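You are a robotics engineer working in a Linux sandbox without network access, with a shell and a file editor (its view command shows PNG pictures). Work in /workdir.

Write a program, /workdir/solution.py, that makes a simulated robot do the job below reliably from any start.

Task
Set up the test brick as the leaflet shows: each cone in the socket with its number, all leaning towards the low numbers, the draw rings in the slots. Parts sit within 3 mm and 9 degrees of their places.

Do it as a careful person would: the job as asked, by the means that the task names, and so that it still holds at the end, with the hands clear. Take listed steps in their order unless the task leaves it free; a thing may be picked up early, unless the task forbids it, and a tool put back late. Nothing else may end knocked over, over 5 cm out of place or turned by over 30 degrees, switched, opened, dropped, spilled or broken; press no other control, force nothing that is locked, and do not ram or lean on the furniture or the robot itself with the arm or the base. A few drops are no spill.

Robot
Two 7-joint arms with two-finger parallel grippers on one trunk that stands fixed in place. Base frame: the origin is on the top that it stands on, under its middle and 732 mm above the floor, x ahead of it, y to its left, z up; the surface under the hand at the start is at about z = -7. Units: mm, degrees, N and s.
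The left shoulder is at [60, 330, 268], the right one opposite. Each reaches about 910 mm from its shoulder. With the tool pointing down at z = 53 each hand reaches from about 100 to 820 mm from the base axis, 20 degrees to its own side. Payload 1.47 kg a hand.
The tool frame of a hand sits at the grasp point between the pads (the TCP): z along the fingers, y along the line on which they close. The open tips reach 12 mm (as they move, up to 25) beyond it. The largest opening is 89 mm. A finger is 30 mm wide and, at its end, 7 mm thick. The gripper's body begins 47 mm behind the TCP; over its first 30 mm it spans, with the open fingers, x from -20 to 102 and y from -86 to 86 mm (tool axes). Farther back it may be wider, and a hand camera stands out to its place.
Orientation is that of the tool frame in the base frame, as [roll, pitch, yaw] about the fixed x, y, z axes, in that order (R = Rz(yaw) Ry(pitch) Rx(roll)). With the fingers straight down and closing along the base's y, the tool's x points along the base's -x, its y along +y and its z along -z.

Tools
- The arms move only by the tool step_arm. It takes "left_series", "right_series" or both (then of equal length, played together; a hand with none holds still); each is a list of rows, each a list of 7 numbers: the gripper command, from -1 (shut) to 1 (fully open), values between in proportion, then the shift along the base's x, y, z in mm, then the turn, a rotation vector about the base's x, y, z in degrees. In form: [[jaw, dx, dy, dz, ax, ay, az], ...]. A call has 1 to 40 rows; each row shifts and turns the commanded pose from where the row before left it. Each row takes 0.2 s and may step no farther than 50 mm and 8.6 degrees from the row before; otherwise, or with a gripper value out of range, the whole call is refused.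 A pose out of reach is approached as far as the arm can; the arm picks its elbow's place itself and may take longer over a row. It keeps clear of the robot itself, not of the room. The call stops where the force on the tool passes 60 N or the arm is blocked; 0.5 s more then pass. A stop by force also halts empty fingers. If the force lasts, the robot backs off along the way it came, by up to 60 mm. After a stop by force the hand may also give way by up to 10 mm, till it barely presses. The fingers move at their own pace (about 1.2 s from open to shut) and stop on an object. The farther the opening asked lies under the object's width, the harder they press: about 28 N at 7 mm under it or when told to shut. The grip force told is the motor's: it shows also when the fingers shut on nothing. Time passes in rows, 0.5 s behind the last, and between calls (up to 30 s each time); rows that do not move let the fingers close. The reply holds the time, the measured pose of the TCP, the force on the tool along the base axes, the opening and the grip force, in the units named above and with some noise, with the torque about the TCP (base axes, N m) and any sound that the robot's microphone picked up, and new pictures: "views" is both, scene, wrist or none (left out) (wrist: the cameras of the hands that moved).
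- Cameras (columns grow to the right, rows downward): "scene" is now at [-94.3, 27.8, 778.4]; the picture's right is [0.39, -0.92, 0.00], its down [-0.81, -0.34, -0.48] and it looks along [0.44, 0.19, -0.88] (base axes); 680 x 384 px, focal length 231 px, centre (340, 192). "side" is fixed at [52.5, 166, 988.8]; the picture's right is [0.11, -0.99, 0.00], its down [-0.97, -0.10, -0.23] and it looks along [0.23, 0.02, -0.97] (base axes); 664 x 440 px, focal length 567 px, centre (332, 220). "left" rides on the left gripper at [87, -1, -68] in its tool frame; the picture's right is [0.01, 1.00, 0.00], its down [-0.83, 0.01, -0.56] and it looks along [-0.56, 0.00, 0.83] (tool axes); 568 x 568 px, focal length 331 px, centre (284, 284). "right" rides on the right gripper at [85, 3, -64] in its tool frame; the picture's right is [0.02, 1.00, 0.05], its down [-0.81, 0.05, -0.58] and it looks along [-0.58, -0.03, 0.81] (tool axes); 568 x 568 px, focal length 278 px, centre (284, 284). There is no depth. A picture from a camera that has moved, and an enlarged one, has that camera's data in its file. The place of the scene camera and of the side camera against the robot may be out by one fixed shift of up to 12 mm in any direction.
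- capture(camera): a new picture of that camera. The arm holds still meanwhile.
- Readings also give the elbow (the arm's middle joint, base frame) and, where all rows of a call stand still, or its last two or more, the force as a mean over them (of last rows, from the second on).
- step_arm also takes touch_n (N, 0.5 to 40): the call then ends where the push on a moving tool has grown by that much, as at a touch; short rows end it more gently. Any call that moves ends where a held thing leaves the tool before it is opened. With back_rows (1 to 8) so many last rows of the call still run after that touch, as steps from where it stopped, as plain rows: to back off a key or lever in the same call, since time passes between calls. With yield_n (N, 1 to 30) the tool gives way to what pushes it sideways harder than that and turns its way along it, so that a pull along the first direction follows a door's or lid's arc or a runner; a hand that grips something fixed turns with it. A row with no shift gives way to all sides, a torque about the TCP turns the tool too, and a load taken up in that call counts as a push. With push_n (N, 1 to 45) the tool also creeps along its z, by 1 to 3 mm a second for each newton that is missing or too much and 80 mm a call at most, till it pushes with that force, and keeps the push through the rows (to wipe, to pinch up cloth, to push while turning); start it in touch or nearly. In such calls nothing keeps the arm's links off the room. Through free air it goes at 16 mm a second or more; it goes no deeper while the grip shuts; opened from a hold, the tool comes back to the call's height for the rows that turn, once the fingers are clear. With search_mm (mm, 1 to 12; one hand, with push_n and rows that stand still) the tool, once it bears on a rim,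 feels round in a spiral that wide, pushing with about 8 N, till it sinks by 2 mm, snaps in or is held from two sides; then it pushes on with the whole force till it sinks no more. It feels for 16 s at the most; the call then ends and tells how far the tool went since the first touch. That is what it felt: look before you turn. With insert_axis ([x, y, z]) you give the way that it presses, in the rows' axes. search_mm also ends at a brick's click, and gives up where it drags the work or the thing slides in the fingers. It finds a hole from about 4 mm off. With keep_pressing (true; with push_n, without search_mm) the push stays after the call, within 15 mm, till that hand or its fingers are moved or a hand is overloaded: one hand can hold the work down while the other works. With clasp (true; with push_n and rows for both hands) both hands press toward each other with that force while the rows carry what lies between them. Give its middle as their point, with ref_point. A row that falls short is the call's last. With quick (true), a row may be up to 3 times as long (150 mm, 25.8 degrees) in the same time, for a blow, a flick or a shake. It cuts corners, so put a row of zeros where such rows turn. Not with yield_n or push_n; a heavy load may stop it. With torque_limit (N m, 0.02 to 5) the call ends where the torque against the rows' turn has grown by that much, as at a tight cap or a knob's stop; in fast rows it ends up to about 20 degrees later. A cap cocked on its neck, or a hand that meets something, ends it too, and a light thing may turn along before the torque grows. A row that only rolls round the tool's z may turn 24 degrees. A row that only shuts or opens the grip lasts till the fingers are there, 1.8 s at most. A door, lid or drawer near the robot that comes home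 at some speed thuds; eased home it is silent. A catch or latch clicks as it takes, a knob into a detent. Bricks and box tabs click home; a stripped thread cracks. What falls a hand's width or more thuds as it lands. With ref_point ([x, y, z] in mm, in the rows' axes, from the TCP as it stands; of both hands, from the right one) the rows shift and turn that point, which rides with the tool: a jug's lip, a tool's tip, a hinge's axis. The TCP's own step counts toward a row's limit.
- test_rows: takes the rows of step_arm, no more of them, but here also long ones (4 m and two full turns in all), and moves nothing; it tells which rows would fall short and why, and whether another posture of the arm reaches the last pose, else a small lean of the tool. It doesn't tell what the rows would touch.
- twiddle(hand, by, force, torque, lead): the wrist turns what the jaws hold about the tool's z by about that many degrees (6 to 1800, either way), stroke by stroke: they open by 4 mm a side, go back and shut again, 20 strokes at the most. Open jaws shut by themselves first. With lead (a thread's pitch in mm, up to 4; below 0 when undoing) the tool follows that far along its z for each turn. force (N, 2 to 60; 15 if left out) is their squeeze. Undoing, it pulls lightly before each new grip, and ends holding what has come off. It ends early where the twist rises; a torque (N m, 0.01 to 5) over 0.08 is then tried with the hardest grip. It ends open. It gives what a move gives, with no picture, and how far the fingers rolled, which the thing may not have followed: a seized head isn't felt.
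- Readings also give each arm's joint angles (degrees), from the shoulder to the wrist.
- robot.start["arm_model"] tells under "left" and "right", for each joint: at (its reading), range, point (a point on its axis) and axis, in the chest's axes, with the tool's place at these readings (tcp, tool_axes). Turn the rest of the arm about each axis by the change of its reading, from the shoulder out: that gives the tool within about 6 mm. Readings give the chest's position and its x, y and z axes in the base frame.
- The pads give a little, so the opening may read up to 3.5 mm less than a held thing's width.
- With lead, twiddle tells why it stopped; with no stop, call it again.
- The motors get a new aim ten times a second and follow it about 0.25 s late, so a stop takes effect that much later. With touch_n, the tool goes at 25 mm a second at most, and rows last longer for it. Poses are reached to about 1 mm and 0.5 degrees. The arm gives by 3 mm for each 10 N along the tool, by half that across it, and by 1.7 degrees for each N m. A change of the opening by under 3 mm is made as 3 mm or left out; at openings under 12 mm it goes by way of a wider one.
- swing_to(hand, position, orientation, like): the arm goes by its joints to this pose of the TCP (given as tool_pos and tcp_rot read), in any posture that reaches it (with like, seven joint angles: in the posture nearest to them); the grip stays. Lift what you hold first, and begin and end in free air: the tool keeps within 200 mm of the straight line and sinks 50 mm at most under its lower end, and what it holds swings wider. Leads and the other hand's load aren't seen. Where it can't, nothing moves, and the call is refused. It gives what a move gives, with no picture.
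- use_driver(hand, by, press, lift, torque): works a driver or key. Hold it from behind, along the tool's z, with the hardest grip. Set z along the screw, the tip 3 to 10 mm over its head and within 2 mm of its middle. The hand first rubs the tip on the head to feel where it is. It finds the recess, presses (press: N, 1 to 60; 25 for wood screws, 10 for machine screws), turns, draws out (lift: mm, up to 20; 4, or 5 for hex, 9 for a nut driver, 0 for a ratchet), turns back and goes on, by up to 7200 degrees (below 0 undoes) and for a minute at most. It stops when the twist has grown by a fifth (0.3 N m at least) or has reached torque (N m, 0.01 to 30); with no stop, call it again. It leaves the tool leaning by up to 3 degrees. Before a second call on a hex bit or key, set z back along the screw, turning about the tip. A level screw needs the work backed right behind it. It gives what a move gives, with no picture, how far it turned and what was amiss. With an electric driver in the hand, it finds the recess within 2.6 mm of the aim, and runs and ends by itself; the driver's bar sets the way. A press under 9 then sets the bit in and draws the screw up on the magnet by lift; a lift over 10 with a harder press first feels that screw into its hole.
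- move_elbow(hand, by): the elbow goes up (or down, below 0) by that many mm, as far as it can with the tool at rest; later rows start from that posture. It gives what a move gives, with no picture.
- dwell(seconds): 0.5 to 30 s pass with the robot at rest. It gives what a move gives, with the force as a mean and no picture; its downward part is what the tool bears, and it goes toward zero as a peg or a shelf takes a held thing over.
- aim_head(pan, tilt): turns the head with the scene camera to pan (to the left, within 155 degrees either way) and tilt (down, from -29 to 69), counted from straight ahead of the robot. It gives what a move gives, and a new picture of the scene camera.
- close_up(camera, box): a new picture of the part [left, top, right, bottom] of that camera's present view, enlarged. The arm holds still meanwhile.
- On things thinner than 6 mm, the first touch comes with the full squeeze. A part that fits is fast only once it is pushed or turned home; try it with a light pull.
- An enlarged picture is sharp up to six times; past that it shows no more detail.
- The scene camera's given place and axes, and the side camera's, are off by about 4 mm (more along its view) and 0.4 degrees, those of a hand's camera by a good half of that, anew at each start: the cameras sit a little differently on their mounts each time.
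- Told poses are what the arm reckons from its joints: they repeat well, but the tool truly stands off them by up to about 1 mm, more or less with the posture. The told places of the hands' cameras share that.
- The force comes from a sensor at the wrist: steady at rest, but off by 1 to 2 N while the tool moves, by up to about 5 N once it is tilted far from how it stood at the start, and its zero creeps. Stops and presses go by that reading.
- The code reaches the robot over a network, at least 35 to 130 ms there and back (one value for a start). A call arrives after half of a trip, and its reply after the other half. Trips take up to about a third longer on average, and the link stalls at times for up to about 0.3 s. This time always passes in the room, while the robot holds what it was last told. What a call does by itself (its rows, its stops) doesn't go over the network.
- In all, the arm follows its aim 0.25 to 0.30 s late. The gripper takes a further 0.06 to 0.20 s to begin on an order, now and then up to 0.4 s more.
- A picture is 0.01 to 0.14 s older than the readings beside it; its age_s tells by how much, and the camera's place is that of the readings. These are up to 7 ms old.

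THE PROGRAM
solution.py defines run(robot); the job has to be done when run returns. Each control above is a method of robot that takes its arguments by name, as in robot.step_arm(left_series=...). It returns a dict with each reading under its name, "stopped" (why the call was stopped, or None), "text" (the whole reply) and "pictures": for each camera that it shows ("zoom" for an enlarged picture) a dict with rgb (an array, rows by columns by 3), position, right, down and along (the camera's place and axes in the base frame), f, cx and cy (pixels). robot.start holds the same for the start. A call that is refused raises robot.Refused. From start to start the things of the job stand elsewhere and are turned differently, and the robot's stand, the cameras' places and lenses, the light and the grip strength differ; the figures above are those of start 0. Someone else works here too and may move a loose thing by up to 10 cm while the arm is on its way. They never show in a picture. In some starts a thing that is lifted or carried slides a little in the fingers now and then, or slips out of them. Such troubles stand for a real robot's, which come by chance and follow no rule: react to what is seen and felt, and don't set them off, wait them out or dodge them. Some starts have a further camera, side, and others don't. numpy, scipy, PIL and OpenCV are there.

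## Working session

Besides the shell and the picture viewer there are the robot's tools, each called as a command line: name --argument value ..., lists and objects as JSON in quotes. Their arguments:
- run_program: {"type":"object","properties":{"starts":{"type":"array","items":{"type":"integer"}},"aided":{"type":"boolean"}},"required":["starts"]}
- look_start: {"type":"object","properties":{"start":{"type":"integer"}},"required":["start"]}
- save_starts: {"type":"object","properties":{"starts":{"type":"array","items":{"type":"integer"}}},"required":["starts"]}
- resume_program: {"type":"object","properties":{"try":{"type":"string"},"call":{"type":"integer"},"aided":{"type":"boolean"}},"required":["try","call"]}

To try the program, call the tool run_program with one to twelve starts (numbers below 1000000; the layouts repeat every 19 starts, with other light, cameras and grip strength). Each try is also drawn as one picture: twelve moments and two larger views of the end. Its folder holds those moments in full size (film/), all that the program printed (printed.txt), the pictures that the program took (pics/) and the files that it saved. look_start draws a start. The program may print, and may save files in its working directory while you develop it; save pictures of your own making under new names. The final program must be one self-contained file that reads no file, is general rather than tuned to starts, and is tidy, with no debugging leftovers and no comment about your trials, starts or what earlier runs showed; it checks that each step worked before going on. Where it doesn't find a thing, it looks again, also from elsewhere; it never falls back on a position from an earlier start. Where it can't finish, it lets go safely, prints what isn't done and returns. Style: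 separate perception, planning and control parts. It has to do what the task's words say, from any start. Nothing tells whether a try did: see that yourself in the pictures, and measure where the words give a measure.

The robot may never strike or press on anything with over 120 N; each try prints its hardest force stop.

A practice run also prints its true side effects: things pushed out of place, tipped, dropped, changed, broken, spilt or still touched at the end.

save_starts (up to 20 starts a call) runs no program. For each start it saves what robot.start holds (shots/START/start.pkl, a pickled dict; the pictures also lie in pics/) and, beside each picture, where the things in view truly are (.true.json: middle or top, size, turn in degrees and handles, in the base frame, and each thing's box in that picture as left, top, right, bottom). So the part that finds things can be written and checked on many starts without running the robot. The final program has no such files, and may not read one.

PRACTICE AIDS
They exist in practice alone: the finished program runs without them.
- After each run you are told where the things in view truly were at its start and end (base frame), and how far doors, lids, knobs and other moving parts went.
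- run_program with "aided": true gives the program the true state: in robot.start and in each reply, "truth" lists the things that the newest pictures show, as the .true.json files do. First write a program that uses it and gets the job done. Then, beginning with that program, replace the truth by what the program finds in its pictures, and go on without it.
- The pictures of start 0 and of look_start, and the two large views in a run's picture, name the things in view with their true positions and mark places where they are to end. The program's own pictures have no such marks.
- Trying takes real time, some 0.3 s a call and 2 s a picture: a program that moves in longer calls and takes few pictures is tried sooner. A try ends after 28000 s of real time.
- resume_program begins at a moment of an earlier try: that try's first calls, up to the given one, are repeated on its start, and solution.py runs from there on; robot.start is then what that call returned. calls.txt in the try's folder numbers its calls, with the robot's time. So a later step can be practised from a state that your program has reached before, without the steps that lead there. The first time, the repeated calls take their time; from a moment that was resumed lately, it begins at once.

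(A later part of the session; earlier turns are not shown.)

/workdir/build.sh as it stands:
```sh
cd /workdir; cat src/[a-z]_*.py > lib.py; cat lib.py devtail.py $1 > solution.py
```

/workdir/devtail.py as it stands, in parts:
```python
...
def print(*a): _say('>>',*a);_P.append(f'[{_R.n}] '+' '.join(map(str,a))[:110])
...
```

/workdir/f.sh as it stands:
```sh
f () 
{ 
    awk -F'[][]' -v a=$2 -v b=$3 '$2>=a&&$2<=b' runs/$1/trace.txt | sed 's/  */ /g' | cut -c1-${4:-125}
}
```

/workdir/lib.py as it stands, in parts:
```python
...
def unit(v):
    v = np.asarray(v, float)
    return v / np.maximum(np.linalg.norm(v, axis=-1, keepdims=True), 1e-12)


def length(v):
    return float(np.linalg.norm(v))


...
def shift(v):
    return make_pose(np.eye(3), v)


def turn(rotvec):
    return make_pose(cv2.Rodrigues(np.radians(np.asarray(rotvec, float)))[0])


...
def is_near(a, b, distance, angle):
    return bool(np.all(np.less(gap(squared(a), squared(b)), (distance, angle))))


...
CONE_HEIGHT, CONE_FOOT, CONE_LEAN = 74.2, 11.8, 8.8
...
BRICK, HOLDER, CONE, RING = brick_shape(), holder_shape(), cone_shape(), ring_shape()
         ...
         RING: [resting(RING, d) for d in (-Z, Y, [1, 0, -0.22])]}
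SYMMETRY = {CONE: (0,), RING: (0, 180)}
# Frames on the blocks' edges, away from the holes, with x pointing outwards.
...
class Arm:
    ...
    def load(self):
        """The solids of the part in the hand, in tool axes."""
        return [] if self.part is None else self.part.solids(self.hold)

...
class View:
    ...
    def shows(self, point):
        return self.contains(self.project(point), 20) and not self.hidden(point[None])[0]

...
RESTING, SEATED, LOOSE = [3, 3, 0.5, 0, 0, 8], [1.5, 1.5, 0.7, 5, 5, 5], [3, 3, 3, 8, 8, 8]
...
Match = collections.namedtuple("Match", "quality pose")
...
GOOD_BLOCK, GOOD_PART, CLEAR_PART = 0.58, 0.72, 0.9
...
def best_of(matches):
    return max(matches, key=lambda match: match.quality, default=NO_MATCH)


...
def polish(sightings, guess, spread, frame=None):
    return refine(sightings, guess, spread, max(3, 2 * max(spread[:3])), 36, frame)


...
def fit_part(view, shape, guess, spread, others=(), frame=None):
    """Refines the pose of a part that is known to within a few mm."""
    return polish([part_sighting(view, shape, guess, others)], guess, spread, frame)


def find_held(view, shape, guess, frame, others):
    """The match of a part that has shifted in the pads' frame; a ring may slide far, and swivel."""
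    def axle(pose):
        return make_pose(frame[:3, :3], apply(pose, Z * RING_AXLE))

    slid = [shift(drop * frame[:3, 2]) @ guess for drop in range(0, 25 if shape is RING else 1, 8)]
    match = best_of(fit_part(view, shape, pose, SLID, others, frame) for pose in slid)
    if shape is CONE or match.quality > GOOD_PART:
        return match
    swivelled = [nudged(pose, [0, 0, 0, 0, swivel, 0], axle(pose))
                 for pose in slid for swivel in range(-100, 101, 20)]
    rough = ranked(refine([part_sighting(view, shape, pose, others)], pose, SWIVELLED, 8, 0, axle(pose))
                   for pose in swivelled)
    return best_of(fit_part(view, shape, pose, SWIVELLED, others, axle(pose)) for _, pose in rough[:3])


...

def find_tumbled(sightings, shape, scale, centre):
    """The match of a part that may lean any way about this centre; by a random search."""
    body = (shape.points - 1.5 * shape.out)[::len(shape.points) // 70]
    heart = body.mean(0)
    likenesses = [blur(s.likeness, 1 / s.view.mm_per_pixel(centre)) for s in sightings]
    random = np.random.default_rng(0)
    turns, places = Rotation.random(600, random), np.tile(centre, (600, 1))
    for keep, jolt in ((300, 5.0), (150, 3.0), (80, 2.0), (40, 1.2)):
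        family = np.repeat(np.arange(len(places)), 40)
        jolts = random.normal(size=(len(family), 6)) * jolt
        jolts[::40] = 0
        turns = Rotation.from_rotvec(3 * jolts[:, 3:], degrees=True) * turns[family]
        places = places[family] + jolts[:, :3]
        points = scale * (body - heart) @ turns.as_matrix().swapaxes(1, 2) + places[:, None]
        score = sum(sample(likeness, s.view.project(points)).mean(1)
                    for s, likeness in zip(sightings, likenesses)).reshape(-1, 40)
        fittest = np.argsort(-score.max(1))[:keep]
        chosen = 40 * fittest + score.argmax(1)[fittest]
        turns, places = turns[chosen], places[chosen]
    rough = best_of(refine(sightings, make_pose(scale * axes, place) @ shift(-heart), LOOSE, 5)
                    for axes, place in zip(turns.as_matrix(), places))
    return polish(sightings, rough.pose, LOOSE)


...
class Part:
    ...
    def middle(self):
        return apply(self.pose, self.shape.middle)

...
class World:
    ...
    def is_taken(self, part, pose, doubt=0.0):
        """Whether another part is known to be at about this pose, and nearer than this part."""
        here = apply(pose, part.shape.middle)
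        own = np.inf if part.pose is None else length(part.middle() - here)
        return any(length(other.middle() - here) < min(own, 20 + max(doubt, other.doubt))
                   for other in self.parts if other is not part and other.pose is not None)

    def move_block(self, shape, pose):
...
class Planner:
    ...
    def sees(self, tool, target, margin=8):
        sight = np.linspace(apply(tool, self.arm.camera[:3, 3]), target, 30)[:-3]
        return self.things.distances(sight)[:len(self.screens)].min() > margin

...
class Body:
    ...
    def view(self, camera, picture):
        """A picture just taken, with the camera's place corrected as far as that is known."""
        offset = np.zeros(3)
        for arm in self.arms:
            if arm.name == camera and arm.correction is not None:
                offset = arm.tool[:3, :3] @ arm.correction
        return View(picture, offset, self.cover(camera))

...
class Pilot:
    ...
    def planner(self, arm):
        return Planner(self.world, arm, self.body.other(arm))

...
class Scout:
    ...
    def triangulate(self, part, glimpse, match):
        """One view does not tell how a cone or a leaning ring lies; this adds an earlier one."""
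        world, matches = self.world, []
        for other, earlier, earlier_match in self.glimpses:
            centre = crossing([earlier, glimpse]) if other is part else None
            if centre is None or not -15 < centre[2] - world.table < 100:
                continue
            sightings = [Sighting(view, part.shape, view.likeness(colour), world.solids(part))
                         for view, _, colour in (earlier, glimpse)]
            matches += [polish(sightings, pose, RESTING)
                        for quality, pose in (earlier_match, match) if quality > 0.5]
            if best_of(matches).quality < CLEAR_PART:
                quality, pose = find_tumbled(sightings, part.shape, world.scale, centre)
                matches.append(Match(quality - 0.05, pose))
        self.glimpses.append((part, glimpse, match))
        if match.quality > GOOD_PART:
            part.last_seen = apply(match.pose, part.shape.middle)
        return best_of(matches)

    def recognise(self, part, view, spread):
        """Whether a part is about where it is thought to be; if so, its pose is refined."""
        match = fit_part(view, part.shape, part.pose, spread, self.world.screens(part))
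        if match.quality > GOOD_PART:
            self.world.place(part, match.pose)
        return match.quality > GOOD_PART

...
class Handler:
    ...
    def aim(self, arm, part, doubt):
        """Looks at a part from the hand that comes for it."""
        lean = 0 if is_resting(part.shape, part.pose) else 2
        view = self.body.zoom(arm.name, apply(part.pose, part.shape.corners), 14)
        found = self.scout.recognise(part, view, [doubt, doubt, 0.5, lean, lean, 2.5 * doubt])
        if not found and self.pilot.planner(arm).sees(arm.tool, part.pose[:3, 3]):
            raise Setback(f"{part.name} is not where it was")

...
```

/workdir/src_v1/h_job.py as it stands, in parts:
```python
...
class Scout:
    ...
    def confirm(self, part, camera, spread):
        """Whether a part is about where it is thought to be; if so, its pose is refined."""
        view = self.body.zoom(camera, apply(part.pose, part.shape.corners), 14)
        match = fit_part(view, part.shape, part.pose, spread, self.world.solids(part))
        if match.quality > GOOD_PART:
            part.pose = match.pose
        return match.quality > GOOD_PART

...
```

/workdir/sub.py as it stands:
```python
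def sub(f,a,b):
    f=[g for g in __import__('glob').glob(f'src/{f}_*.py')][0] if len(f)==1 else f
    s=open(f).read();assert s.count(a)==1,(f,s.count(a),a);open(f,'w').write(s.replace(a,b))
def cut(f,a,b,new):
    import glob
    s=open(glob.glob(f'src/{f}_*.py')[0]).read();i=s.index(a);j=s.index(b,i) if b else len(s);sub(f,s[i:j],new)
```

```bash
cd /workdir && cat > e10.py <<'E'
from sub import *
sub('d','''def find_tumbled(''','''def confirm(sightings, guess):
    """The match of a part in the later of two views, rated by the view that supports it less."""
    earlier, later = (polish([sighting], guess, RESTING) for sighting in sightings)
    return Match(min(earlier.quality, later.quality) * is_near(earlier.pose, later.pose, 5, 3), later.pose)


def find_tumbled(''')
sub('h','''            matches += [polish(sightings, pose, RESTING)
                        for quality, pose in (earlier_match, match) if quality > 0.5]
            if best_of(matches).quality < CLEAR_PART:
                quality, pose = find_tumbled(sightings, part.shape, world.scale, centre)
                matches.append(Match(quality - 0.05, pose))
''','''            matches += [confirm(sightings, pose) for quality, pose in (earlier_match, match) if quality > 0.5]
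            if best_of(matches).quality < 0.82:
                quality, pose = confirm(sightings, find_tumbled(sightings, part.shape, world.scale, centre).pose)
                matches.append(Match(quality - 0.1, pose))
''')
sub('b','''SYMMETRY = {''','''# Turned like this about its leaning axis, a cone looks the same but for its foot.
CONE_TWINS = [shift(Z * CONE_FOOT) @ turn(angle * unit([-CONE_LEAN, 0, CONE_HEIGHT - CONE_FOOT]))
              @ shift(-Z * CONE_FOOT) for angle in (120, 240)]
SYMMETRY = {''')
sub('d','''def find_held(''','''def fit_free_part(view, shape, guess, spread, others):
    """Refines the pose of a part at rest; a cone that stands has its foot as level as may be."""
    match = fit_part(view, shape, guess, spread, others)
    if shape is CONE and match.pose[2, 2] > 0.7:
        twin = max((match.pose @ twin for twin in CONE_TWINS), key=lambda pose: pose[2, 2])
        if twin[2, 2] > match.pose[2, 2]:
            return fit_part(view, shape, twin, SEATED, others)
    return match


def find_held(''')
sub('h','''match = fit_part(view, part.shape, part.pose, spread''','''match = fit_free_part(view, part.shape, part.pose, spread''')
E
python e10.py && sh build.sh && export OMP_NUM_THREADS=1; . ./f.sh; f 027_start167 85 232 150 | grep -v -e track_block -e blobs -e settle -e ' hold' -e see_hold -e align; f 027_start169 66 142 150 | grep -v -e track_block -e blobs -e settle -e ' hold' -e align
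```

```text
[86] >> DROP cone 9 0.67
[87] ! heard: thud
[87] grip 36.20 35.50 [0.1 0. 0.1]
[88] >> cone 9 slipped out of the fingers
[89] grip 45.00 44.80 [0. 0.1 0.1]
[93] spot_part find_part cone 0.96 [309.7 -57.8 -0. ] yaw -70.1 tilt 86.0 ERR [-0.3 0.2 -0. ] -0.1 t86
[97] spot_part find_part cone 0.98 [310.4 -57.4 0.2] yaw -70.1 tilt 86.0 ERR [0.4 0.6 0.2] -0.1 t86
[97] triangulate find_tumbled cone 0.48 [305.4 -56.8 -1.4] yaw -172.6 tilt 113.2 ERR [-4.6 1.2 -1.4] -102.6 t86
[97] CHOOSE cone 9 - 99
[97] CHOOSE cone 9 - 99
[97] >> there is no way to take cone 9
[97] CHOOSE cone 10 right 2.80 0.00 11.47 [ 67.8 325.5 58.1 2.1 4.3 -116.4] [ 24.9 401.7 71.4 -4.2 -2.3 29.1]
[100] grip 31.47 31.50 [-0.2 0.3 0. ]
[103] recognise fit_part cone 0.99 [181.4 -30.7 36.8] yaw -136.1 tilt 0.0 ERR [ 0.4 -0.7 -0.2] 1.9 t0
[106] recognise fit_part cone 0.99 [180.8 -30.5 36.8] yaw -136.2 tilt 0.0 ERR [-0.2 -0.5 -0.2] 1.8 t0
[111] grip 0.00 11.20 [0.2 0.4 0.1]
[121] TOUCH True [0.2 0.3 7.3 0.2 0.1 0.1] [-0.3 0.2 0.6] 
[122] grip 22.70 22.80 [-0.3 0.3 0. ]
[124] recognise fit_part cone 0.95 [ 426.5 -162.8 50. ] yaw -36.5 tilt 0.4 ERR [-0.5 0.2 -0. ] -0.5 t0
[124] SEAT cone 10 True [0.4 0.7]
[125] CHOOSE cone 11 right 4.08 0.00 11.47 [ 76.9 271.7 58.1 0.7 -4.7 98.6] [ 20. 422.5 71.3 -4. -2.7 34.1]
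[126] grip 31.47 31.50 [ 0.1 -0.1 0.3]
[131] recognise fit_part cone 0.99 [122.7 -62.6 36.8] yaw 85.9 tilt 0.0 ERR [-0.3 0.4 -0.2] 0.9 t0
[134] recognise fit_part cone 0.99 [122.7 -62.6 36.7] yaw 85.7 tilt 0.0 ERR [-0.3 0.4 -0.3] 0.7 t0
[139] grip 0.00 11.20 [-0.3 0.1 0.1]
[151] TOUCH True [ 0.1 -0.1 7.1 0.2 -0. 0.2] [-0.1 0.4 0.8] 
[152] grip 22.70 22.80 [-0.2 0.4 0.2]
[154] recognise fit_part cone 0.98 [ 460.2 -187.2 50. ] yaw -36.0 tilt 0.3 ERR [-0.8 -0.2 -0. ] -0.0 t0
[154] SEAT cone 11 True [0.2 0.3]
[155] CHOOSE cone 12 right 3.25 0.00 11.41 [ 54.9 336.8 59.1 6.9 2.5 19.9] [ 16.2 449. 72.4 -6.8 2.8 157.8]
[156] grip 31.41 30.80 [-0.2 0.2 0.1]
[159] recognise fit_part cone 0.99 [245.8 -54.4 36.8] yaw -135.1 tilt 0.0 ERR [-0.2 0.6 -0.2] -1.1 t0
[163] recognise fit_part cone 0.98 [245.9 -54.8 36.9] yaw -135.2 tilt 0.0 ERR [-0.1 0.2 -0.1] -1.2 t0
[168] grip 0.00 10.80 [0.1 0.1 0. ]
[171] >> DROP cone 12 0.88
[172] ! heard: thud
[172] grip 35.80 35.50 [-0.1 0. -0.1]
[173] >> cone 12 slipped out of the fingers
[174] grip 45.00 45.60 [-0.1 0.1 0. ]
[178] spot_part find_part cone 0.91 [ 460.2 -113.5 -5.1] yaw -87.2 tilt 97.3 ERR [-0.8 0.5 0.9] -0.2 t97
[180] spot_part find_part cone 0.17 [ 331.3 -352.1 28.9] yaw -119.9 tilt 0.0 ERR [-128.7 -164.1 -21.1] -83.9 t0
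[185] spot_part find_part cone 0.83 [ 461.1 -113.6 -5.2] yaw -87.3 tilt 97.3 ERR [0.1 0.4 0.8] -0.3 t97
[185] triangulate find_tumbled cone 0.84 [ 460.3 -113.5 -5.1] yaw -87.4 tilt 97.1 ERR [-0.7 0.5 0.9] -0.4 t97
[186] spot_part find_part cone 0.11 [ 310.7 -274. 28.9] yaw 69.8 tilt 0.0 ERR [-116.3 -111. -21.1] 105.8 t0
[186] triangulate find_tumbled cone 0.26 [ 342.2 -261.4 81.3] yaw -76.4 tilt 104.1 ERR [-84.8 -98.4 31.3] -40.4 t0
[187] spot_part find_part cone 0.81 [-12.7 -37.6 28.9] yaw 109.1 tilt 0.0 ERR [-322.7 20.4 28.9] 179.1 t86
[188] spot_part find_part cone 0.14 [255.2 449.2 29. ] yaw -67.1 tilt 0.0 ERR [-54.8 507.2 29. ] 2.9 t86
[193] spot_part find_part cone 0.24 [-16.3 136.8 0.2] yaw 0.3 tilt 86.0 ERR [-326.3 194.8 0.2] 70.3 t86
[194] spot_part find_part cone 0.44 [ -19.7 -339.7 -5.5] yaw -5.6 tilt 97.3 ERR [-329.7 -281.7 -5.5] 64.4 t86
[195] spot_part find_part cone 0.98 [ 460.2 -114.7 -5.6] yaw -87.4 tilt 97.3 ERR [-0.8 -0.7 0.4] -0.4 t97
[195] triangulate find_tumbled cone 0.75 [ 461.3 -111.4 -16.3] yaw -45.0 tilt 94.6 ERR [ 0.3 2.6 -10.3] 42.0 t97
[195] triangulate find_tumbled cone 0.61 [ 472.5 -124.9 10.2] yaw -53.0 tilt 44.1 ERR [ 11.5 -10.9 16.2] 34.0 t97
[196] spot_part find_part cone 0.59 [220.5 474.3 -0. ] yaw -25.5 tilt 86.0 ERR [-89.5 532.3 -0. ] 44.5 t86
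[196] triangulate find_tumbled cone 0.47 [238.9 545.5 -16.2] yaw 160.9 tilt 116.6 ERR [-71.1 603.5 -16.2] -129.1 t86
[198] spot_part find_part cone 0.96 [ 464.7 -104.9 -5.5] yaw -87.3 tilt 97.3 ERR [3.7 9.1 0.5] -0.3 t97
[199] spot_part find_part cone 0.96 [ 464.6 -104.9 -5.5] yaw -87.3 tilt 97.3 ERR [3.6 9.1 0.5] -0.3 t97
[201] spot_part find_part cone 0.44 [1183.5 -183.8 0.3] yaw 119.9 tilt 86.0 ERR [723.5 4.2 -49.7] 155.9 t0
[203] spot_part find_part cone 0.93 [ 460.7 -107.7 -5.4] yaw -87.3 tilt 97.3 ERR [-0.3 6.3 0.6] -0.3 t97
[204] spot_part find_part cone 0.58 [290.8 174.6 0.2] yaw 157.1 tilt 86.0 ERR [-19.2 232.6 0.2] -132.9 t86
[206] spot_part find_part cone 0.55 [ 954.1 -521.5 0.1] yaw 54.7 tilt 86.0 ERR [ 494.1 -333.5 -49.9] 90.7 t0
[210] spot_part find_part cone 0.26 [ 528.8 -423.1 -5.5] yaw -47.7 tilt 97.3 ERR [ 68.8 -235.1 -55.5] -11.7 t0
[211] spot_part find_part cone 0.20 [ 323.8 -526.8 -5.5] yaw 112.9 tilt 97.3 ERR [-136.2 -338.8 -55.5] 148.9 t0
[212] spot_part find_part cone 0.57 [ 306.1 -582.2 0. ] yaw 154.6 tilt 86.0 ERR [-153.9 -394.2 -50. ] -169.4 t0
[213] spot_part find_part cone 0.60 [ 763.6 -848.7 -5.5] yaw -34.5 tilt 97.3 ERR [ 303.6 -660.7 -55.5] 1.5 t0
[219] spot_part find_part cone 0.57 [ 237.4 -541.6 0.3] yaw -34.6 tilt 86.0 ERR [-222.6 -353.6 -49.7] 1.4 t0
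[219] triangulate find_tumbled cone 0.45 [ 280.7 -466.2 63.1] yaw -126.8 tilt 53.4 ERR [-179.3 -278.2 13.1] -90.8 t0
[220] spot_part find_part cone 0.57 [ 412. -642.4 0.2] yaw -34.7 tilt 86.0 ERR [ -48. -454.4 -49.8] 1.3 t0
[225] spot_part find_part cone 0.59 [ 477.9 -681.6 -0. ] yaw 154.6 tilt 86.0 ERR [ 17.9 -493.6 -50. ] -169.4 t0
[226] spot_part find_part cone 0.60 [ 834.2 -725.3 0.3] yaw 55.0 tilt 86.0 ERR [ 374.2 -537.3 -49.7] 91.0 t0
[227] spot_part find_part cone 0.64 [ 668.6 -795.5 -5.6] yaw -125.5 tilt 97.3 ERR [ 208.6 -607.5 -55.6] -89.5 t0
[227] triangulate find_tumbled cone 0.51 [ 669.9 -673.8 66.5] yaw 8.2 tilt 62.4 ERR [ 209.9 -485.8 16.5] 44.2 t0
[228] spot_part find_part cone 0.28 [1022.7 -582.7 0.2] yaw 8.5 tilt 86.0 ERR [ 562.7 -394.7 -49.8] 44.5 t0
[66] >> cone 8 slipped out of the fingers
[67] grip 45.00 44.90 [-0.2 0.3 -0.1]
[71] spot_part find_part cone 0.93 [134.2 28.9 2.9] yaw 18.7 tilt 97.3 ERR [ 0.2 -0.1 0.9] -0.3 t97
[75] spot_part find_part cone 0.97 [133.5 28.1 2.9] yaw 18.7 tilt 97.3 ERR [-0.5 -0.9 0.9] -0.3 t97
[75] triangulate find_tumbled cone 0.87 [134. 28.3 1.4] yaw 18.6 tilt 97.5 ERR [ 0. -0.7 -0.6] -0.4 t97
[75] CHOOSE cone 8 - 99
[75] CHOOSE cone 8 right 32.10 9.00 75.28 [ 78.1 366.3 17. 0. -0. -55.2] [ 23.8 488.7 49.9 -0. 0. 140.9]
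[78] grip 88.80 88.30 [-0.1 -0.1 -0.2]
[82] recognise fit_part cone 0.95 [134.1 27.9 1.9] yaw 18.8 tilt 97.3 ERR [ 0.1 -1.1 -0.1] -0.2 t97
[88] recognise fit_part cone 0.97 [134.2 28.8 2.1] yaw 19.0 tilt 97.3 ERR [ 0.2 -0.2 0.1] -0.0 t97
[90] TOUCH True [0.1 0.6 6.7 0. 0. 0. ] [-0.1 0.3 0.1] 
[95] grip 66.28 75.60 [-0.2 0.3 -0.2]
[102] see_hold fit_part cone 0.96 [ 508. -134. 153.] yaw 161.4 tilt 95.4 ERR [ 0. -0. 1.] 0.4 t96
[105] see_hold fit_part cone 0.99 [ 509.2 -133.3 51.6] yaw 160.7 tilt 96.9 ERR [ 0.2 -1.3 0.6] -0.3 t97
[107] TOUCH True [ 0.8 0.6 6. 0.1 0. -0. ] [-0.4 0.2 0.4] 
[108] grip 87.10 87.10 [-0.3 0.1 -0.2]
[110] recognise fit_part cone 0.95 [ 508.3 -131.5 34.8] yaw 160.8 tilt 97.1 ERR [-0.7 -0.5 0.8] -0.2 t97
[110] SEAT cone 8 False [205.7 160.4]
[115] recognise fit_part cone 0.94 [ 508.4 -131.5 34.5] yaw 160.8 tilt 97.3 ERR [-0.6 -0.5 0.5] -0.2 t97
[115] SEAT cone 8 False [205.5 160.6]
[115] CHOOSE cone 8 right 14.21 8.67 10.11 [ 20.6 490.7 50.1 52.4 1.6 -125.6] [ 50.9 424.6 79.9 -37. -43.1 -31.9]
[116] grip 30.11 30.00 [-0.3 0.1 -0.1]
[119] recognise fit_part cone 0.97 [ 509.1 -133.5 34.2] yaw 161.3 tilt 96.8 ERR [ 0.1 -2.5 0.2] 0.3 t97
[122] recognise fit_part cone 0.00 [ 509.1 -133.5 34.2] yaw 161.3 tilt 96.8 ERR [ 0.1 -2.5 0.2] 0.3 t97
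[122] >> cone 8 is not where it was
[128] recognise fit_part cone 0.96 [ 510.2 -131.8 35.8] yaw 162.1 tilt 95.9 ERR [ 1.2 -0.8 1.8] 1.1 t97
[128] SEAT cone 8 False [205.8 159.6]
[128] CHOOSE cone 8 right 16.72 8.67 10.11 [ 20.5 492.2 51.6 52.4 1.4 -125.7] [ 50.7 426.1 81.1 -36.1 -41.7 -31.9]
[129] grip 30.11 30.00 [-0.4 0. 0. ]
[132] recognise fit_part cone 0.84 [ 509.9 -134. 34.4] yaw 159.7 tilt 97.7 ERR [ 0.9 -3. 0.4] -1.3 t97
[134] >> stopped in row 10 (right hand): the force on the tool changed by as much as was asked; the commanded pose now lies on the row's line, as far 
[139] recognise fit_part cone 0.94 [ 510.1 -131.9 36. ] yaw 161.8 tilt 96.2 ERR [ 1.1 -0.9 2. ] 0.8 t97
[139] SEAT cone 8 False [205.8 159.9]
[139] CHOOSE cone 8 right 17.90 8.67 10.16 [ 21.9 472.8 51.7 26.1 -46.3 -111.6] [ 47.6 424.1 82.5 19.1 -44.7 29.5]
[140] grip 30.16 30.00 [-0.2 0. -0.2]
```

```bash
cd /workdir && export OMP_NUM_THREADS=1; . ./f.sh; f 027_start169 142 262 150 | grep -v -e track_block -e blobs -e settle -e ' hold' -e align -e ' grip' | cut -c1-140 | head -50; python - <<'E'
import pickle,numpy as np
L=pickle.load(open('runs/027_start167/log.pkl','rb'));last=None
for i,(c,k,r) in enumerate(L):
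    T=[t for t in r.get('truth') or [] if t['name']=='firing cone' and t['centre'][2]>15 and t['centre'][0]>330] if r.get('pictures') else []
    s=sorted((t['tilt'],*np.round(np.array(t['centre'])/6).astype(int).tolist()) for t in T if t['tilt']>4)
    if i>230 and T and s!=last: print(i,c,[(t['centre'],t['tilt']) for t in T]);last=s
E
```

```text
[143] recognise fit_part cone 0.88 [ 507.1 -134.4 34.7] yaw 160.7 tilt 97.9 ERR [-1.9 -3.4 0.7] -0.3 t97
[147] recognise fit_part cone 0.73 [ 507.7 -134.9 34.2] yaw 160.4 tilt 98.3 ERR [-1.3 -3.9 0.2] -0.6 t97
[157] see_hold fit_part cone 0.98 [354.3 0.4 187.7] yaw -15.0 tilt 1.0 ERR [-0.7 -0.6 3.7] -1.0 t1
[160] see_hold fit_part cone 0.98 [351.8 1.1 88.7] yaw -14.8 tilt 0.8 ERR [-0.2 -0.9 3.7] -0.8 t0
[162] TOUCH True [ 0.4 0.3 9.1 0. 0. -0.1] [-0.1 -0.6 0.4] 
[165] recognise fit_part cone 0.97 [352. 1.7 60.5] yaw -15.7 tilt 1.0 ERR [-1. -0.3 1.5] -1.7 t0
[165] SEAT cone 8 True [0.8 1.4]
[166] CHOOSE cone 9 right 4.20 0.60 11.65 [ 71.5 194.2 67.7 10.7 9. -18.3] [ 43.6 455.4 82.2 12.2 -6.8 -87.5]
[170] recognise fit_part cone 0.99 [ 115.4 -143.1 45.9] yaw 82.6 tilt 0.0 ERR [-0.6 -0.1 0.9] 0.6 t0
[173] recognise fit_part cone 0.98 [ 115.5 -143.2 45.7] yaw 82.6 tilt 0.0 ERR [-0.5 -0.2 0.7] 0.6 t0
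[185] see_hold fit_part cone 0.98 [393.9 -9.3 188.5] yaw -14.8 tilt 0.7 ERR [-0.1 -0.3 0.5] 0.2 t1
[188] see_hold fit_part cone 0.99 [394.4 -10.2 87.9] yaw -15.1 tilt 0.5 ERR [ 0.4 -0.2 -0.1] -0.1 t0
[190] TOUCH True [ 0.3 0.8 7.3 -0.2 -0. 0.1] [-0.8 0.1 0.5] 
[193] recognise fit_part cone 0.99 [393.6 -8.7 59. ] yaw -14.0 tilt 0.4 ERR [-0.4 0.3 0. ] 1.0 t0
[193] SEAT cone 9 True [0.7 1.1]
[194] CHOOSE cone 10 right 3.16 0.00 11.65 [ 62. 310.8 68.3 7.2 -1.4 -11.3] [ 39.9 479.6 81.3 0.7 -7.3 -84.9]
[198] recognise fit_part cone 1.00 [202.7 -48.3 45.9] yaw 80.3 tilt 0.0 ERR [-0.3 -0.3 0.9] 0.3 t0
[200] recognise fit_part cone 0.99 [202.5 -48.7 45.9] yaw 80.4 tilt 0.0 ERR [-0.5 -0.7 0.9] 0.4 t0
[208] see_hold fit_part cone 0.99 [435. -21.3 188.6] yaw -14.8 tilt 1.1 ERR [ 0. -0.3 0.6] 0.2 t1
[211] see_hold fit_part cone 1.00 [435. -20.6 86.1] yaw -15.2 tilt 0.5 ERR [ 0. -0.6 0.1] -0.2 t1
[213] TOUCH True [ 0.3 0.2 7.8 -0.1 0. 0.2] [-0.2 0. 0.4] 
[216] recognise fit_part cone 0.99 [435. -19.6 59.2] yaw -14.5 tilt 0.4 ERR [ 0. -0.6 0.2] 0.5 t0
[216] SEAT cone 10 True [0.3 0.6]
[217] CHOOSE cone 11 right 3.12 0.60 11.65 [ 73.9 271.3 67.7 4.4 13.3 -49.9] [ 36.3 517. 80.9 -2.3 13.8 -22.2]
[221] recognise fit_part cone 0.99 [135.7 -75.6 46. ] yaw -4.8 tilt 0.0 ERR [-0.3 0.4 1. ] 0.2 t0
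[223] recognise fit_part cone 1.00 [136.4 -75.5 46. ] yaw -4.6 tilt 0.0 ERR [0.4 0.5 1. ] 0.4 t0
[231] >> DROP cone 11 1.02
[232] ! heard: thud
[233] >> cone 11 slipped out of the fingers
[238] spot_part find_part cone 0.87 [472.2 -25.9 69.3] yaw 42.3 tilt 0.0 ERR [24.2 4.1 29.3] 38.3 t86
[242] spot_part find_part cone 0.93 [447.4 -30.6 39.9] yaw 4.8 tilt 86.0 ERR [-0.6 -0.6 -0.1] 0.8 t86
[242] triangulate find_tumbled cone 0.91 [448.9 -33. 32.4] yaw -73.0 tilt 80.9 ERR [ 0.9 -3. -7.6] -77.0 t86
[242] SEAT cone 11 False [37.2 83.9]
[242] CHOOSE cone 11 - 99
[242] CHOOSE cone 11 - 99
[242] >> there is no way to take cone 11
[242] CHOOSE cone 12 right 2.91 0.00 11.65 [ 57.7 266.4 68.1 5.6 4.7 -139.8] [ 33.1 538. 81.5 -6.9 2.3 -18.2]
[248] recognise fit_part cone 0.99 [ 193.5 -110.1 45.9] yaw -112.4 tilt 0.0 ERR [ 0.5 -1.1 0.9] 0.6 t0
[251] recognise fit_part cone 0.99 [ 193.7 -110.2 46. ] yaw -112.5 tilt 0.0 ERR [ 0.7 -1.2 1. ] 0.5 t0
[260] see_hold fit_part cone 0.99 [515.4 -42.2 189.1] yaw -15.2 tilt 1.0 ERR [ 1.4 -0.2 1.1] 0.8 t0
231 capture [([361.0, -115.0, 50.0], 0), ([427.0, -163.0, 50.0], 0), ([460.0, -188.0, 50.0], 0)]
325 capture [([361.0, -115.0, 50.0], 0), ([440.0, -198.0, 25.0], 97), ([460.0, -188.0, 50.0], 0)]
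```

```bash
cd /workdir && . ./f.sh; f 027_start167 316 326 120 | head -8; cat > e10.py <<'E'
from sub import *
sub('e','''        """Whether another part is known to be at about this pose, and nearer than this part."""''','''        """Whether another part of its kind is known to be at about this pose, and nearer than it."""''')
sub('e','''        return any(length(other.middle() - here) < min(own, 20 + max(doubt, other.doubt))
                   for other in self.parts if other is not part and other.pose is not None)''','''        return any(length(other.middle() - here) < min(own, 20 + max(doubt, other.doubt))
                   for other in self.parts
                   if other is not part and other.shape is part.shape and other.pose is not None)''')
sub('h','''        if not found and self.pilot.planner(arm).sees(arm.tool, part.pose[:3, 3]):
''','''        in_sight = view.shows(part.middle()) and self.pilot.planner(arm).sees(arm.tool, part.pose[:3, 3])
        if in_sight and not found:
''')
E
python e10.py; sh build.sh; cat t62.py
```

```text
[316] grip 0.00 14.80 [0.3 0.5 0. ]
[319] >> DROP ring 2 0.53
[320] ! heard: thud
[320] grip 39.80 40.10 [ 0.2 0.3 -0.1]
[321] >> ring 2 slipped out of the fingers
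[322] grip 45.00 45.20 [0.2 0.2 0. ]
[325] track_block fit_block brick 0.89 [ 414. -184.5 8.3] yaw -36.0 tilt 0.0 ERR [0. 0.5 0.3] -0.0 t0
[325] blobs [[339, 269]]
"""planning for fallen parts"""
from t61 import *
import multiprocessing as mp
def case(seed):
    rng=np.random.default_rng(seed);s=seed%19;s=36 if s==17 else s;w=true_world(s);j=job_of(s,w)
    if HOLDER not in w.blocks: return
    k=rng.integers(5,8) if seed%4 else rng.integers(0,5)
    for p in w.parts[:k]: G=w.goals(p);w.place(p,G[rng.integers(len(G))])
    p=w.parts[k];G=w.goals(p);g=G[rng.integers(len(G))];a=p.middle();obs=Bodies(w.solids(p)+[x.column() for x in w.arms]+[(m,np.eye(4)) for m in MAST])
    while 1:
        c=a+rng.uniform(0,1)*(g[:3,3]-a)+rng.normal(size=3)*30;r=rng.integers(p.shape is CONE,len(RESTS[p.shape]))
        P=turn(Z*rng.uniform(0,360))@scaling(w.scale)@RESTS[p.shape][r];P=shift((c-apply(P,p.shape.middle))*[1,1,0])@P
        bl=w.block_under(p,P);P[2,3]+=w.blocks[bl][2,3] if bl else w.table
        if obs.gaps(Bodies(p.shape.placed(np.eye(4))),P).min()>-.2 and (bl is None or rng.uniform()<.3): break
    w.place(p,P);return j,p,f"{p.name[0]}{r}{ {BRICK:'b',HOLDER:'h',None:''}[bl]}"
def one(seed):
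    if not (c:=case(seed)): return
    j,p,tag=c;t0=time.time();j.world.leaflet_doubt=4
    try: t=j.plan_somehow(p)
    except Setback: t=None
    return seed,tag,t is not None,time.time()-t0
if __name__=='__main__':
    if sys.argv[1]=='why':
        for x in sys.argv[2:]: j,p,tag=case(int(x));t=j.plan(p);print(x,tag,p.middle(),t and t.cost);t or why(j,p)
        sys.exit()
    R=[r for r in mp.Pool(2).map(one,range(*map(int,sys.argv[1].split(':'))),1) if r]
    for tag in sorted({r[1][:2] for r in R}): Q=[r for r in R if r[1][:2]==tag];print(tag,len(Q),'fail',[f'{r[0]}{r[1][2:]}' for r in Q if not r[2]],round(max(r[3] for r in Q)))
```

run_program --starts '[200,201,202,203,204,205,206,207,208,209,210,211]' --aided true

```text
start 200: the program ran to its end; ended at 361 s after 283 calls; force stops 0; side effects: none; picture: runs/029_start200/film.png
truly, at the start (base frame, mm): firing cone middle [177.0, -2.0, 40.0], turned -63.0 degrees; firing cone middle [231.0, 111.0, 40.0], turned -71.0 degrees; firing cone middle [229.0, -30.0, 40.0], turned -179.0 degrees; firing cone middle [176.0, 86.0, 40.0], turned -161.0 degrees; firing cone middle [225.0, 43.0, 40.0], turned 114.0 degrees; draw ring middle [175.0, -227.0, 23.0], turned 73.0 degrees; draw ring middle [378.0, -398.0, 23.0], turned -102.0 degrees; draw ring middle [512.0, -368.0, 23.0], turned -109.0 degrees; leaflet middle [582.0, -118.0, 126.0], turned -95.0 degrees; cone holder middle [203.0, 41.0, 4.0], turned -91.0 degrees; test brick middle [274.0, -277.0, 11.0], turned -100.0 degrees
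truly, at the end (base frame, mm): firing cone middle [316.0, -198.0, 54.0], turned -100.0 degrees; firing cone middle [308.0, -239.0, 54.0], turned -101.0 degrees; firing cone middle [300.0, -279.0, 54.0], turned -100.0 degrees; firing cone middle [293.0, -320.0, 54.0], turned -100.0 degrees; firing cone middle [285.0, -362.0, 54.0], turned -101.0 degrees; draw ring middle [243.0, -271.0, 44.0], turned 80.0 degrees; draw ring middle [255.0, -203.0, 44.0], turned -100.0 degrees; draw ring middle [230.0, -339.0, 44.0], turned -100.0 degrees
[283] All cones and rings sit in the brick.
cpu 45

start 201: the program ran to its end; ended at 397 s after 283 calls; force stops 0; side effects: none; picture: runs/029_start201/film.png
truly, at the start (base frame, mm): firing cone middle [347.0, 504.0, 34.0], turned 97.0 degrees; firing cone middle [339.0, 385.0, 34.0], turned -99.0 degrees; firing cone middle [310.0, 460.0, 34.0], turned -65.0 degrees; firing cone middle [369.0, 440.0, 34.0], turned 152.0 degrees; firing cone middle [393.0, 378.0, 34.0], turned 153.0 degrees; draw ring middle [194.0, 107.0, 18.0], turned -26.0 degrees; draw ring middle [467.0, 81.0, 18.0], turned 50.0 degrees; draw ring middle [436.0, 156.0, 18.0], turned -169.0 degrees; cone holder middle [347.0, 430.0, 0.0], turned -69.0 degrees; leaflet middle [648.0, 241.0, 135.0], turned -88.0 degrees; test brick middle [318.0, 172.0, 6.0], turned -94.0 degrees
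truly, at the end (base frame, mm): firing cone middle [347.0, 248.0, 47.0], turned -95.0 degrees; firing cone middle [344.0, 209.0, 47.0], turned -96.0 degrees; firing cone middle [342.0, 170.0, 47.0], turned -94.0 degrees; firing cone middle [338.0, 130.0, 47.0], turned -93.0 degrees; firing cone middle [335.0, 90.0, 47.0], turned -94.0 degrees; draw ring middle [281.0, 106.0, 38.0], turned -94.0 degrees; draw ring middle [291.0, 238.0, 38.0], turned 84.0 degrees; draw ring middle [286.0, 172.0, 38.0], turned 86.0 degrees; brush jar middle [595.0, -333.0, 61.0], turned -132.0 degrees
[232] ring 3 has shifted in the fingers, or its place was moved
[283] All cones and rings sit in the brick.
cpu 47

start 202: the program ran to its end; ended at 338 s after 271 calls; force stops 0; side effects: none; picture: runs/029_start202/film.png
truly, at the start (base frame, mm): firing cone middle [189.0, 123.0, 37.0], turned 168.0 degrees; firing cone middle [169.0, 67.0, 37.0], turned -94.0 degrees; firing cone middle [282.0, 18.0, 37.0], turned -145.0 degrees; firing cone middle [227.0, 3.0, 37.0], turned 51.0 degrees; firing cone middle [235.0, 69.0, 37.0], turned 20.0 degrees; draw ring middle [429.0, -375.0, 20.0], turned 60.0 degrees; draw ring middle [513.0, -119.0, 20.0], turned 84.0 degrees; draw ring middle [601.0, -331.0, 20.0], turned 110.0 degrees; leaflet middle [589.0, 56.0, 119.0], turned -41.0 degrees; test brick middle [350.0, -224.0, 8.0], turned -81.0 degrees; cone holder middle [217.0, 52.0, 1.0], turned -49.0 degrees
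truly, at the end (base frame, mm): firing cone middle [363.0, -137.0, 51.0], turned -81.0 degrees; firing cone middle [369.0, -177.0, 51.0], turned -81.0 degrees; firing cone middle [375.0, -218.0, 51.0], turned -81.0 degrees; firing cone middle [381.0, -259.0, 51.0], turned -82.0 degrees; firing cone middle [388.0, -299.0, 51.0], turned -81.0 degrees; draw ring middle [308.0, -161.0, 41.0], turned 98.0 degrees; draw ring middle [328.0, -297.0, 41.0], turned 99.0 degrees; draw ring middle [319.0, -229.0, 41.0], turned 99.0 degrees
[271] All cones and rings sit in the brick.
cpu 45

start 203: the program ran to its end; ended at 352 s after 278 calls; force stops 0; side effects: none; picture: runs/029_start203/film.png
truly, at the start (base frame, mm): firing cone middle [248.0, 46.0, 44.0], turned -97.0 degrees; firing cone middle [392.0, 60.0, 44.0], turned -60.0 degrees; firing cone middle [280.0, -6.0, 44.0], turned -144.0 degrees; firing cone middle [367.0, 6.0, 44.0], turned 152.0 degrees; firing cone middle [321.0, 54.0, 44.0], turned 26.0 degrees; draw ring middle [913.0, -162.0, 26.0], turned 74.0 degrees; draw ring middle [541.0, 66.0, 26.0], turned -160.0 degrees; draw ring middle [812.0, -157.0, 26.0], turned -118.0 degrees; test brick middle [611.0, -128.0, 14.0], turned 37.0 degrees; leaflet middle [685.0, 204.0, 136.0], turned -15.0 degrees; cone holder middle [323.0, 28.0, 7.0], turned 6.0 degrees
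truly, at the end (base frame, mm): firing cone middle [527.0, -160.0, 58.0], turned 38.0 degrees; firing cone middle [561.0, -134.0, 58.0], turned 37.0 degrees; firing cone middle [594.0, -110.0, 58.0], turned 37.0 degrees; firing cone middle [628.0, -83.0, 58.0], turned 37.0 degrees; firing cone middle [662.0, -57.0, 58.0], turned 38.0 degrees; draw ring middle [576.0, -197.0, 49.0], turned -143.0 degrees; draw ring middle [688.0, -112.0, 49.0], turned -143.0 degrees; draw ring middle [632.0, -154.0, 49.0], turned -143.0 degrees
[278] All cones and rings sit in the brick.
cpu 48

start 204: the program ran to its end; ended at 340 s after 283 calls; force stops 0; side effects: none; picture: runs/029_start204/film.png
truly, at the start (base frame, mm): firing cone middle [385.0, 356.0, 36.0], turned -81.0 degrees; firing cone middle [362.0, 411.0, 36.0], turned -65.0 degrees; firing cone middle [413.0, 477.0, 36.0], turned 174.0 degrees; firing cone middle [430.0, 413.0, 36.0], turned -149.0 degrees; firing cone middle [474.0, 467.0, 36.0], turned 85.0 degrees; draw ring middle [52.0, 142.0, 19.0], turned 69.0 degrees; draw ring middle [87.0, -100.0, 19.0], turned 11.0 degrees; draw ring middle [174.0, 239.0, 19.0], turned -31.0 degrees; leaflet middle [458.0, -67.0, 119.0], turned -127.0 degrees; cone holder middle [409.0, 427.0, 1.0], turned -129.0 degrees; test brick middle [275.0, 116.0, 7.0], turned -162.0 degrees
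truly, at the end (base frame, mm): firing cone middle [364.0, 116.0, 49.0], turned -161.0 degrees; firing cone middle [326.0, 103.0, 49.0], turned -162.0 degrees; firing cone middle [287.0, 90.0, 49.0], turned -162.0 degrees; firing cone middle [249.0, 78.0, 49.0], turned -161.0 degrees; firing cone middle [210.0, 64.0, 49.0], turned -162.0 degrees; draw ring middle [332.0, 165.0, 40.0], turned 18.0 degrees; draw ring middle [204.0, 123.0, 40.0], turned 18.0 degrees; draw ring middle [268.0, 143.0, 40.0], turned 19.0 degrees
[283] All cones and rings sit in the brick.
cpu 46

start 205: the program ran to its end; ended at 356 s after 272 calls; force stops 0; side effects: none; picture: runs/029_start205/film.png
truly, at the start (base frame, mm): firing cone middle [118.0, -5.0, 37.0], turned -99.0 degrees; firing cone middle [203.0, -92.0, 37.0], turned -110.0 degrees; firing cone middle [181.0, -30.0, 37.0], turned -138.0 degrees; firing cone middle [123.0, -62.0, 37.0], turned 85.0 degrees; firing cone middle [246.0, -54.0, 37.0], turned -134.0 degrees; draw ring middle [307.0, -306.0, 20.0], turned 77.0 degrees; draw ring middle [466.0, -85.0, 20.0], turned -38.0 degrees; draw ring middle [688.0, -264.0, 20.0], turned -176.0 degrees; leaflet middle [637.0, 12.0, 116.0], turned -23.0 degrees; test brick middle [414.0, -185.0, 8.0], turned -36.0 degrees; cone holder middle [175.0, -52.0, 1.0], turned -21.0 degrees
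truly, at the end (base frame, mm): firing cone middle [370.0, -113.0, 50.0], turned -36.0 degrees; firing cone middle [402.0, -137.0, 50.0], turned -36.0 degrees; firing cone middle [436.0, -161.0, 50.0], turned -36.0 degrees; firing cone middle [469.0, -185.0, 50.0], turned -36.0 degrees; firing cone middle [502.0, -210.0, 50.0], turned -36.0 degrees; draw ring middle [458.0, -249.0, 41.0], turned 144.0 degrees; draw ring middle [348.0, -168.0, 41.0], turned -36.0 degrees; draw ring middle [403.0, -209.0, 41.0], turned 144.0 degrees
[272] All cones and rings sit in the brick.
cpu 47

start 206: the program ran to its end; ended at 390 s after 274 calls; force stops 0; side effects: none; picture: runs/029_start206/film.png
truly, at the start (base frame, mm): firing cone middle [575.0, 190.0, 37.0], turned -33.0 degrees; firing cone middle [517.0, 143.0, 37.0], turned 28.0 degrees; firing cone middle [629.0, 229.0, 37.0], turned 152.0 degrees; firing cone middle [508.0, 201.0, 37.0], turned -55.0 degrees; firing cone middle [573.0, 253.0, 37.0], turned -170.0 degrees; draw ring middle [107.0, 101.0, 20.0], turned -141.0 degrees; draw ring middle [282.0, -49.0, 20.0], turned 47.0 degrees; draw ring middle [155.0, -5.0, 20.0], turned -3.0 degrees; leaflet middle [502.0, -105.0, 120.0], turned -133.0 degrees; cone holder middle [558.0, 207.0, 2.0], turned -141.0 degrees; test brick middle [274.0, 135.0, 9.0], turned -133.0 degrees
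truly, at the end (base frame, mm): firing cone middle [352.0, 175.0, 50.0], turned -133.0 degrees; firing cone middle [324.0, 145.0, 50.0], turned -133.0 degrees; firing cone middle [297.0, 115.0, 50.0], turned -133.0 degrees; firing cone middle [271.0, 86.0, 50.0], turned -133.0 degrees; firing cone middle [244.0, 57.0, 50.0], turned -133.0 degrees; draw ring middle [210.0, 103.0, 41.0], turned -134.0 degrees; draw ring middle [255.0, 152.0, 41.0], turned 47.0 degrees; draw ring middle [301.0, 202.0, 41.0], turned 47.0 degrees; leaflet middle [502.0, -105.0, 120.0], turned -133.0 degrees; brush jar middle [100.0, -520.0, 61.0], turned 106.0 degrees
[274] All cones and rings sit in the brick.
cpu 46

start 207: the program ran to its end; ended at 357 s after 284 calls; force stops 0; side effects: none; picture: runs/029_start207/film.png
truly, at the start (base frame, mm): firing cone middle [72.0, -105.0, 45.0], turned -12.0 degrees; firing cone middle [116.0, -143.0, 45.0], turned 82.0 degrees; firing cone middle [203.0, -48.0, 45.0], turned 80.0 degrees; firing cone middle [136.0, -76.0, 45.0], turned -5.0 degrees; firing cone middle [194.0, -109.0, 45.0], turned -113.0 degrees; draw ring middle [589.0, -305.0, 28.0], turned 55.0 degrees; draw ring middle [536.0, -225.0, 28.0], turned 159.0 degrees; draw ring middle [611.0, -164.0, 28.0], turned -149.0 degrees; leaflet middle [575.0, 148.0, 131.0], turned -30.0 degrees; test brick middle [429.0, -46.0, 16.0], turned -15.0 degrees; cone holder middle [147.0, -100.0, 9.0], turned 22.0 degrees
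truly, at the end (base frame, mm): firing cone middle [353.0, 2.0, 59.0], turned -15.0 degrees; firing cone middle [393.0, -9.0, 59.0], turned -16.0 degrees; firing cone middle [434.0, -21.0, 59.0], turned -16.0 degrees; firing cone middle [475.0, -32.0, 59.0], turned -15.0 degrees; firing cone middle [515.0, -43.0, 59.0], turned -15.0 degrees; draw ring middle [488.0, -96.0, 50.0], turned -15.0 degrees; draw ring middle [353.0, -60.0, 50.0], turned 165.0 degrees; draw ring middle [420.0, -78.0, 50.0], turned 165.0 degrees
[51] the left arm has no clear way
[284] All cones and rings sit in the brick.
cpu 51

start 208: the program ran to its end; ended at 392 s after 298 calls; force stops 0; side effects: none; picture: runs/029_start208/film.png
truly, at the start (base frame, mm): firing cone middle [322.0, 403.0, 41.0], turned -96.0 degrees; firing cone middle [345.0, 344.0, 41.0], turned 16.0 degrees; firing cone middle [446.0, 452.0, 41.0], turned 144.0 degrees; firing cone middle [388.0, 467.0, 41.0], turned 33.0 degrees; firing cone middle [392.0, 401.0, 41.0], turned -15.0 degrees; draw ring middle [86.0, -175.0, 22.0], turned 82.0 degrees; draw ring middle [179.0, -14.0, 22.0], turned 158.0 degrees; draw ring middle [129.0, 186.0, 22.0], turned -114.0 degrees; leaflet middle [541.0, -12.0, 135.0], turned -134.0 degrees; test brick middle [333.0, 155.0, 10.0], turned -137.0 degrees; cone holder middle [373.0, 417.0, 3.0], turned -134.0 degrees
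truly, at the end (base frame, mm): firing cone middle [414.0, 201.0, 55.0], turned -136.0 degrees; firing cone middle [383.0, 171.0, 55.0], turned -136.0 degrees; firing cone middle [351.0, 140.0, 55.0], turned -136.0 degrees; firing cone middle [320.0, 111.0, 55.0], turned -136.0 degrees; firing cone middle [289.0, 82.0, 55.0], turned -136.0 degrees; draw ring middle [308.0, 184.0, 45.0], turned 43.0 degrees; draw ring middle [361.0, 233.0, 45.0], turned -137.0 degrees; draw ring middle [256.0, 133.0, 45.0], turned -136.0 degrees; leaflet middle [541.0, -12.0, 135.0], turned -134.0 degrees
[219] ring 1 does not stand as it was put
[298] All cones and rings sit in the brick.
cpu 49

start 209: the program ran to its end; ended at 393 s after 285 calls; force stops 0; side effects: none; picture: runs/029_start209/film.png
truly, at the start (base frame, mm): firing cone middle [342.0, 445.0, 38.0], turned 35.0 degrees; firing cone middle [401.0, 444.0, 38.0], turned 9.0 degrees; firing cone middle [322.0, 315.0, 38.0], turned 41.0 degrees; firing cone middle [294.0, 371.0, 38.0], turned -14.0 degrees; firing cone middle [359.0, 380.0, 38.0], turned -120.0 degrees; draw ring middle [411.0, 247.0, 21.0], turned -5.0 degrees; draw ring middle [192.0, -4.0, 21.0], turned 97.0 degrees; draw ring middle [353.0, 32.0, 21.0], turned -73.0 degrees; leaflet middle [564.0, 125.0, 122.0], turned -92.0 degrees; test brick middle [256.0, 150.0, 9.0], turned -100.0 degrees; cone holder middle [338.0, 395.0, 2.0], turned -123.0 degrees
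truly, at the end (base frame, mm): firing cone middle [296.0, 223.0, 52.0], turned -101.0 degrees; firing cone middle [288.0, 182.0, 52.0], turned -101.0 degrees; firing cone middle [280.0, 141.0, 52.0], turned -101.0 degrees; firing cone middle [272.0, 100.0, 52.0], turned -101.0 degrees; firing cone middle [265.0, 59.0, 52.0], turned -101.0 degrees; draw ring middle [209.0, 83.0, 42.0], turned -101.0 degrees; draw ring middle [222.0, 151.0, 42.0], turned 79.0 degrees; draw ring middle [236.0, 219.0, 42.0], turned -101.0 degrees; brush jar middle [465.0, -392.0, 59.0], turned 134.0 degrees; leaflet middle [564.0, 125.0, 122.0], turned -92.0 degrees
[285] All cones and rings sit in the brick.
cpu 43

start 210: the program ran to its end; ended at 342 s after 274 calls; force stops 0; side effects: none; picture: runs/029_start210/film.png
truly, at the start (base frame, mm): firing cone middle [233.0, -84.0, 42.0], turned -94.0 degrees; firing cone middle [215.0, -18.0, 42.0], turned -135.0 degrees; firing cone middle [198.0, -138.0, 42.0], turned -66.0 degrees; firing cone middle [251.0, -149.0, 42.0], turned -141.0 degrees; firing cone middle [176.0, -55.0, 42.0], turned -166.0 degrees; draw ring middle [318.0, -262.0, 25.0], turned 178.0 degrees; draw ring middle [602.0, -474.0, 25.0], turned 73.0 degrees; draw ring middle [444.0, -347.0, 25.0], turned 44.0 degrees; test brick middle [470.0, -156.0, 14.0], turned -47.0 degrees; leaflet middle [635.0, -24.0, 136.0], turned -41.0 degrees; cone holder middle [211.0, -90.0, 7.0], turned -74.0 degrees
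truly, at the end (base frame, mm): firing cone middle [433.0, -80.0, 55.0], turned -47.0 degrees; firing cone middle [460.0, -109.0, 55.0], turned -47.0 degrees; firing cone middle [487.0, -138.0, 55.0], turned -48.0 degrees; firing cone middle [515.0, -168.0, 55.0], turned -47.0 degrees; firing cone middle [540.0, -197.0, 55.0], turned -47.0 degrees; draw ring middle [493.0, -226.0, 46.0], turned 132.0 degrees; draw ring middle [448.0, -178.0, 46.0], turned 133.0 degrees; draw ring middle [402.0, -128.0, 46.0], turned 133.0 degrees
[274] All cones and rings sit in the brick.
cpu 48

start 211: the program ran to its end; ended at 344 s after 269 calls; force stops 0; side effects: none; picture: runs/029_start211/film.png
truly, at the start (base frame, mm): firing cone middle [547.0, 252.0, 44.0], turned 53.0 degrees; firing cone middle [674.0, 319.0, 44.0], turned -97.0 degrees; firing cone middle [623.0, 354.0, 44.0], turned 173.0 degrees; firing cone middle [545.0, 311.0, 44.0], turned -38.0 degrees; firing cone middle [607.0, 292.0, 44.0], turned 48.0 degrees; draw ring middle [83.0, 150.0, 27.0], turned -90.0 degrees; draw ring middle [203.0, 28.0, 27.0], turned 73.0 degrees; draw ring middle [459.0, 85.0, 27.0], turned -91.0 degrees; leaflet middle [555.0, -22.0, 128.0], turned -142.0 degrees; test brick middle [347.0, 128.0, 15.0], turned -90.0 degrees; cone holder middle [596.0, 310.0, 7.0], turned -152.0 degrees
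truly, at the end (base frame, mm): firing cone middle [373.0, 214.0, 58.0], turned -90.0 degrees; firing cone middle [373.0, 173.0, 58.0], turned -90.0 degrees; firing cone middle [374.0, 130.0, 58.0], turned -90.0 degrees; firing cone middle [373.0, 88.0, 58.0], turned -91.0 degrees; firing cone middle [373.0, 46.0, 58.0], turned -90.0 degrees; draw ring middle [314.0, 58.0, 49.0], turned -90.0 degrees; draw ring middle [314.0, 198.0, 49.0], turned 90.0 degrees; draw ring middle [314.0, 128.0, 49.0], turned -90.0 degrees
[269] All cones and rings sit in the brick.
cpu 48
```

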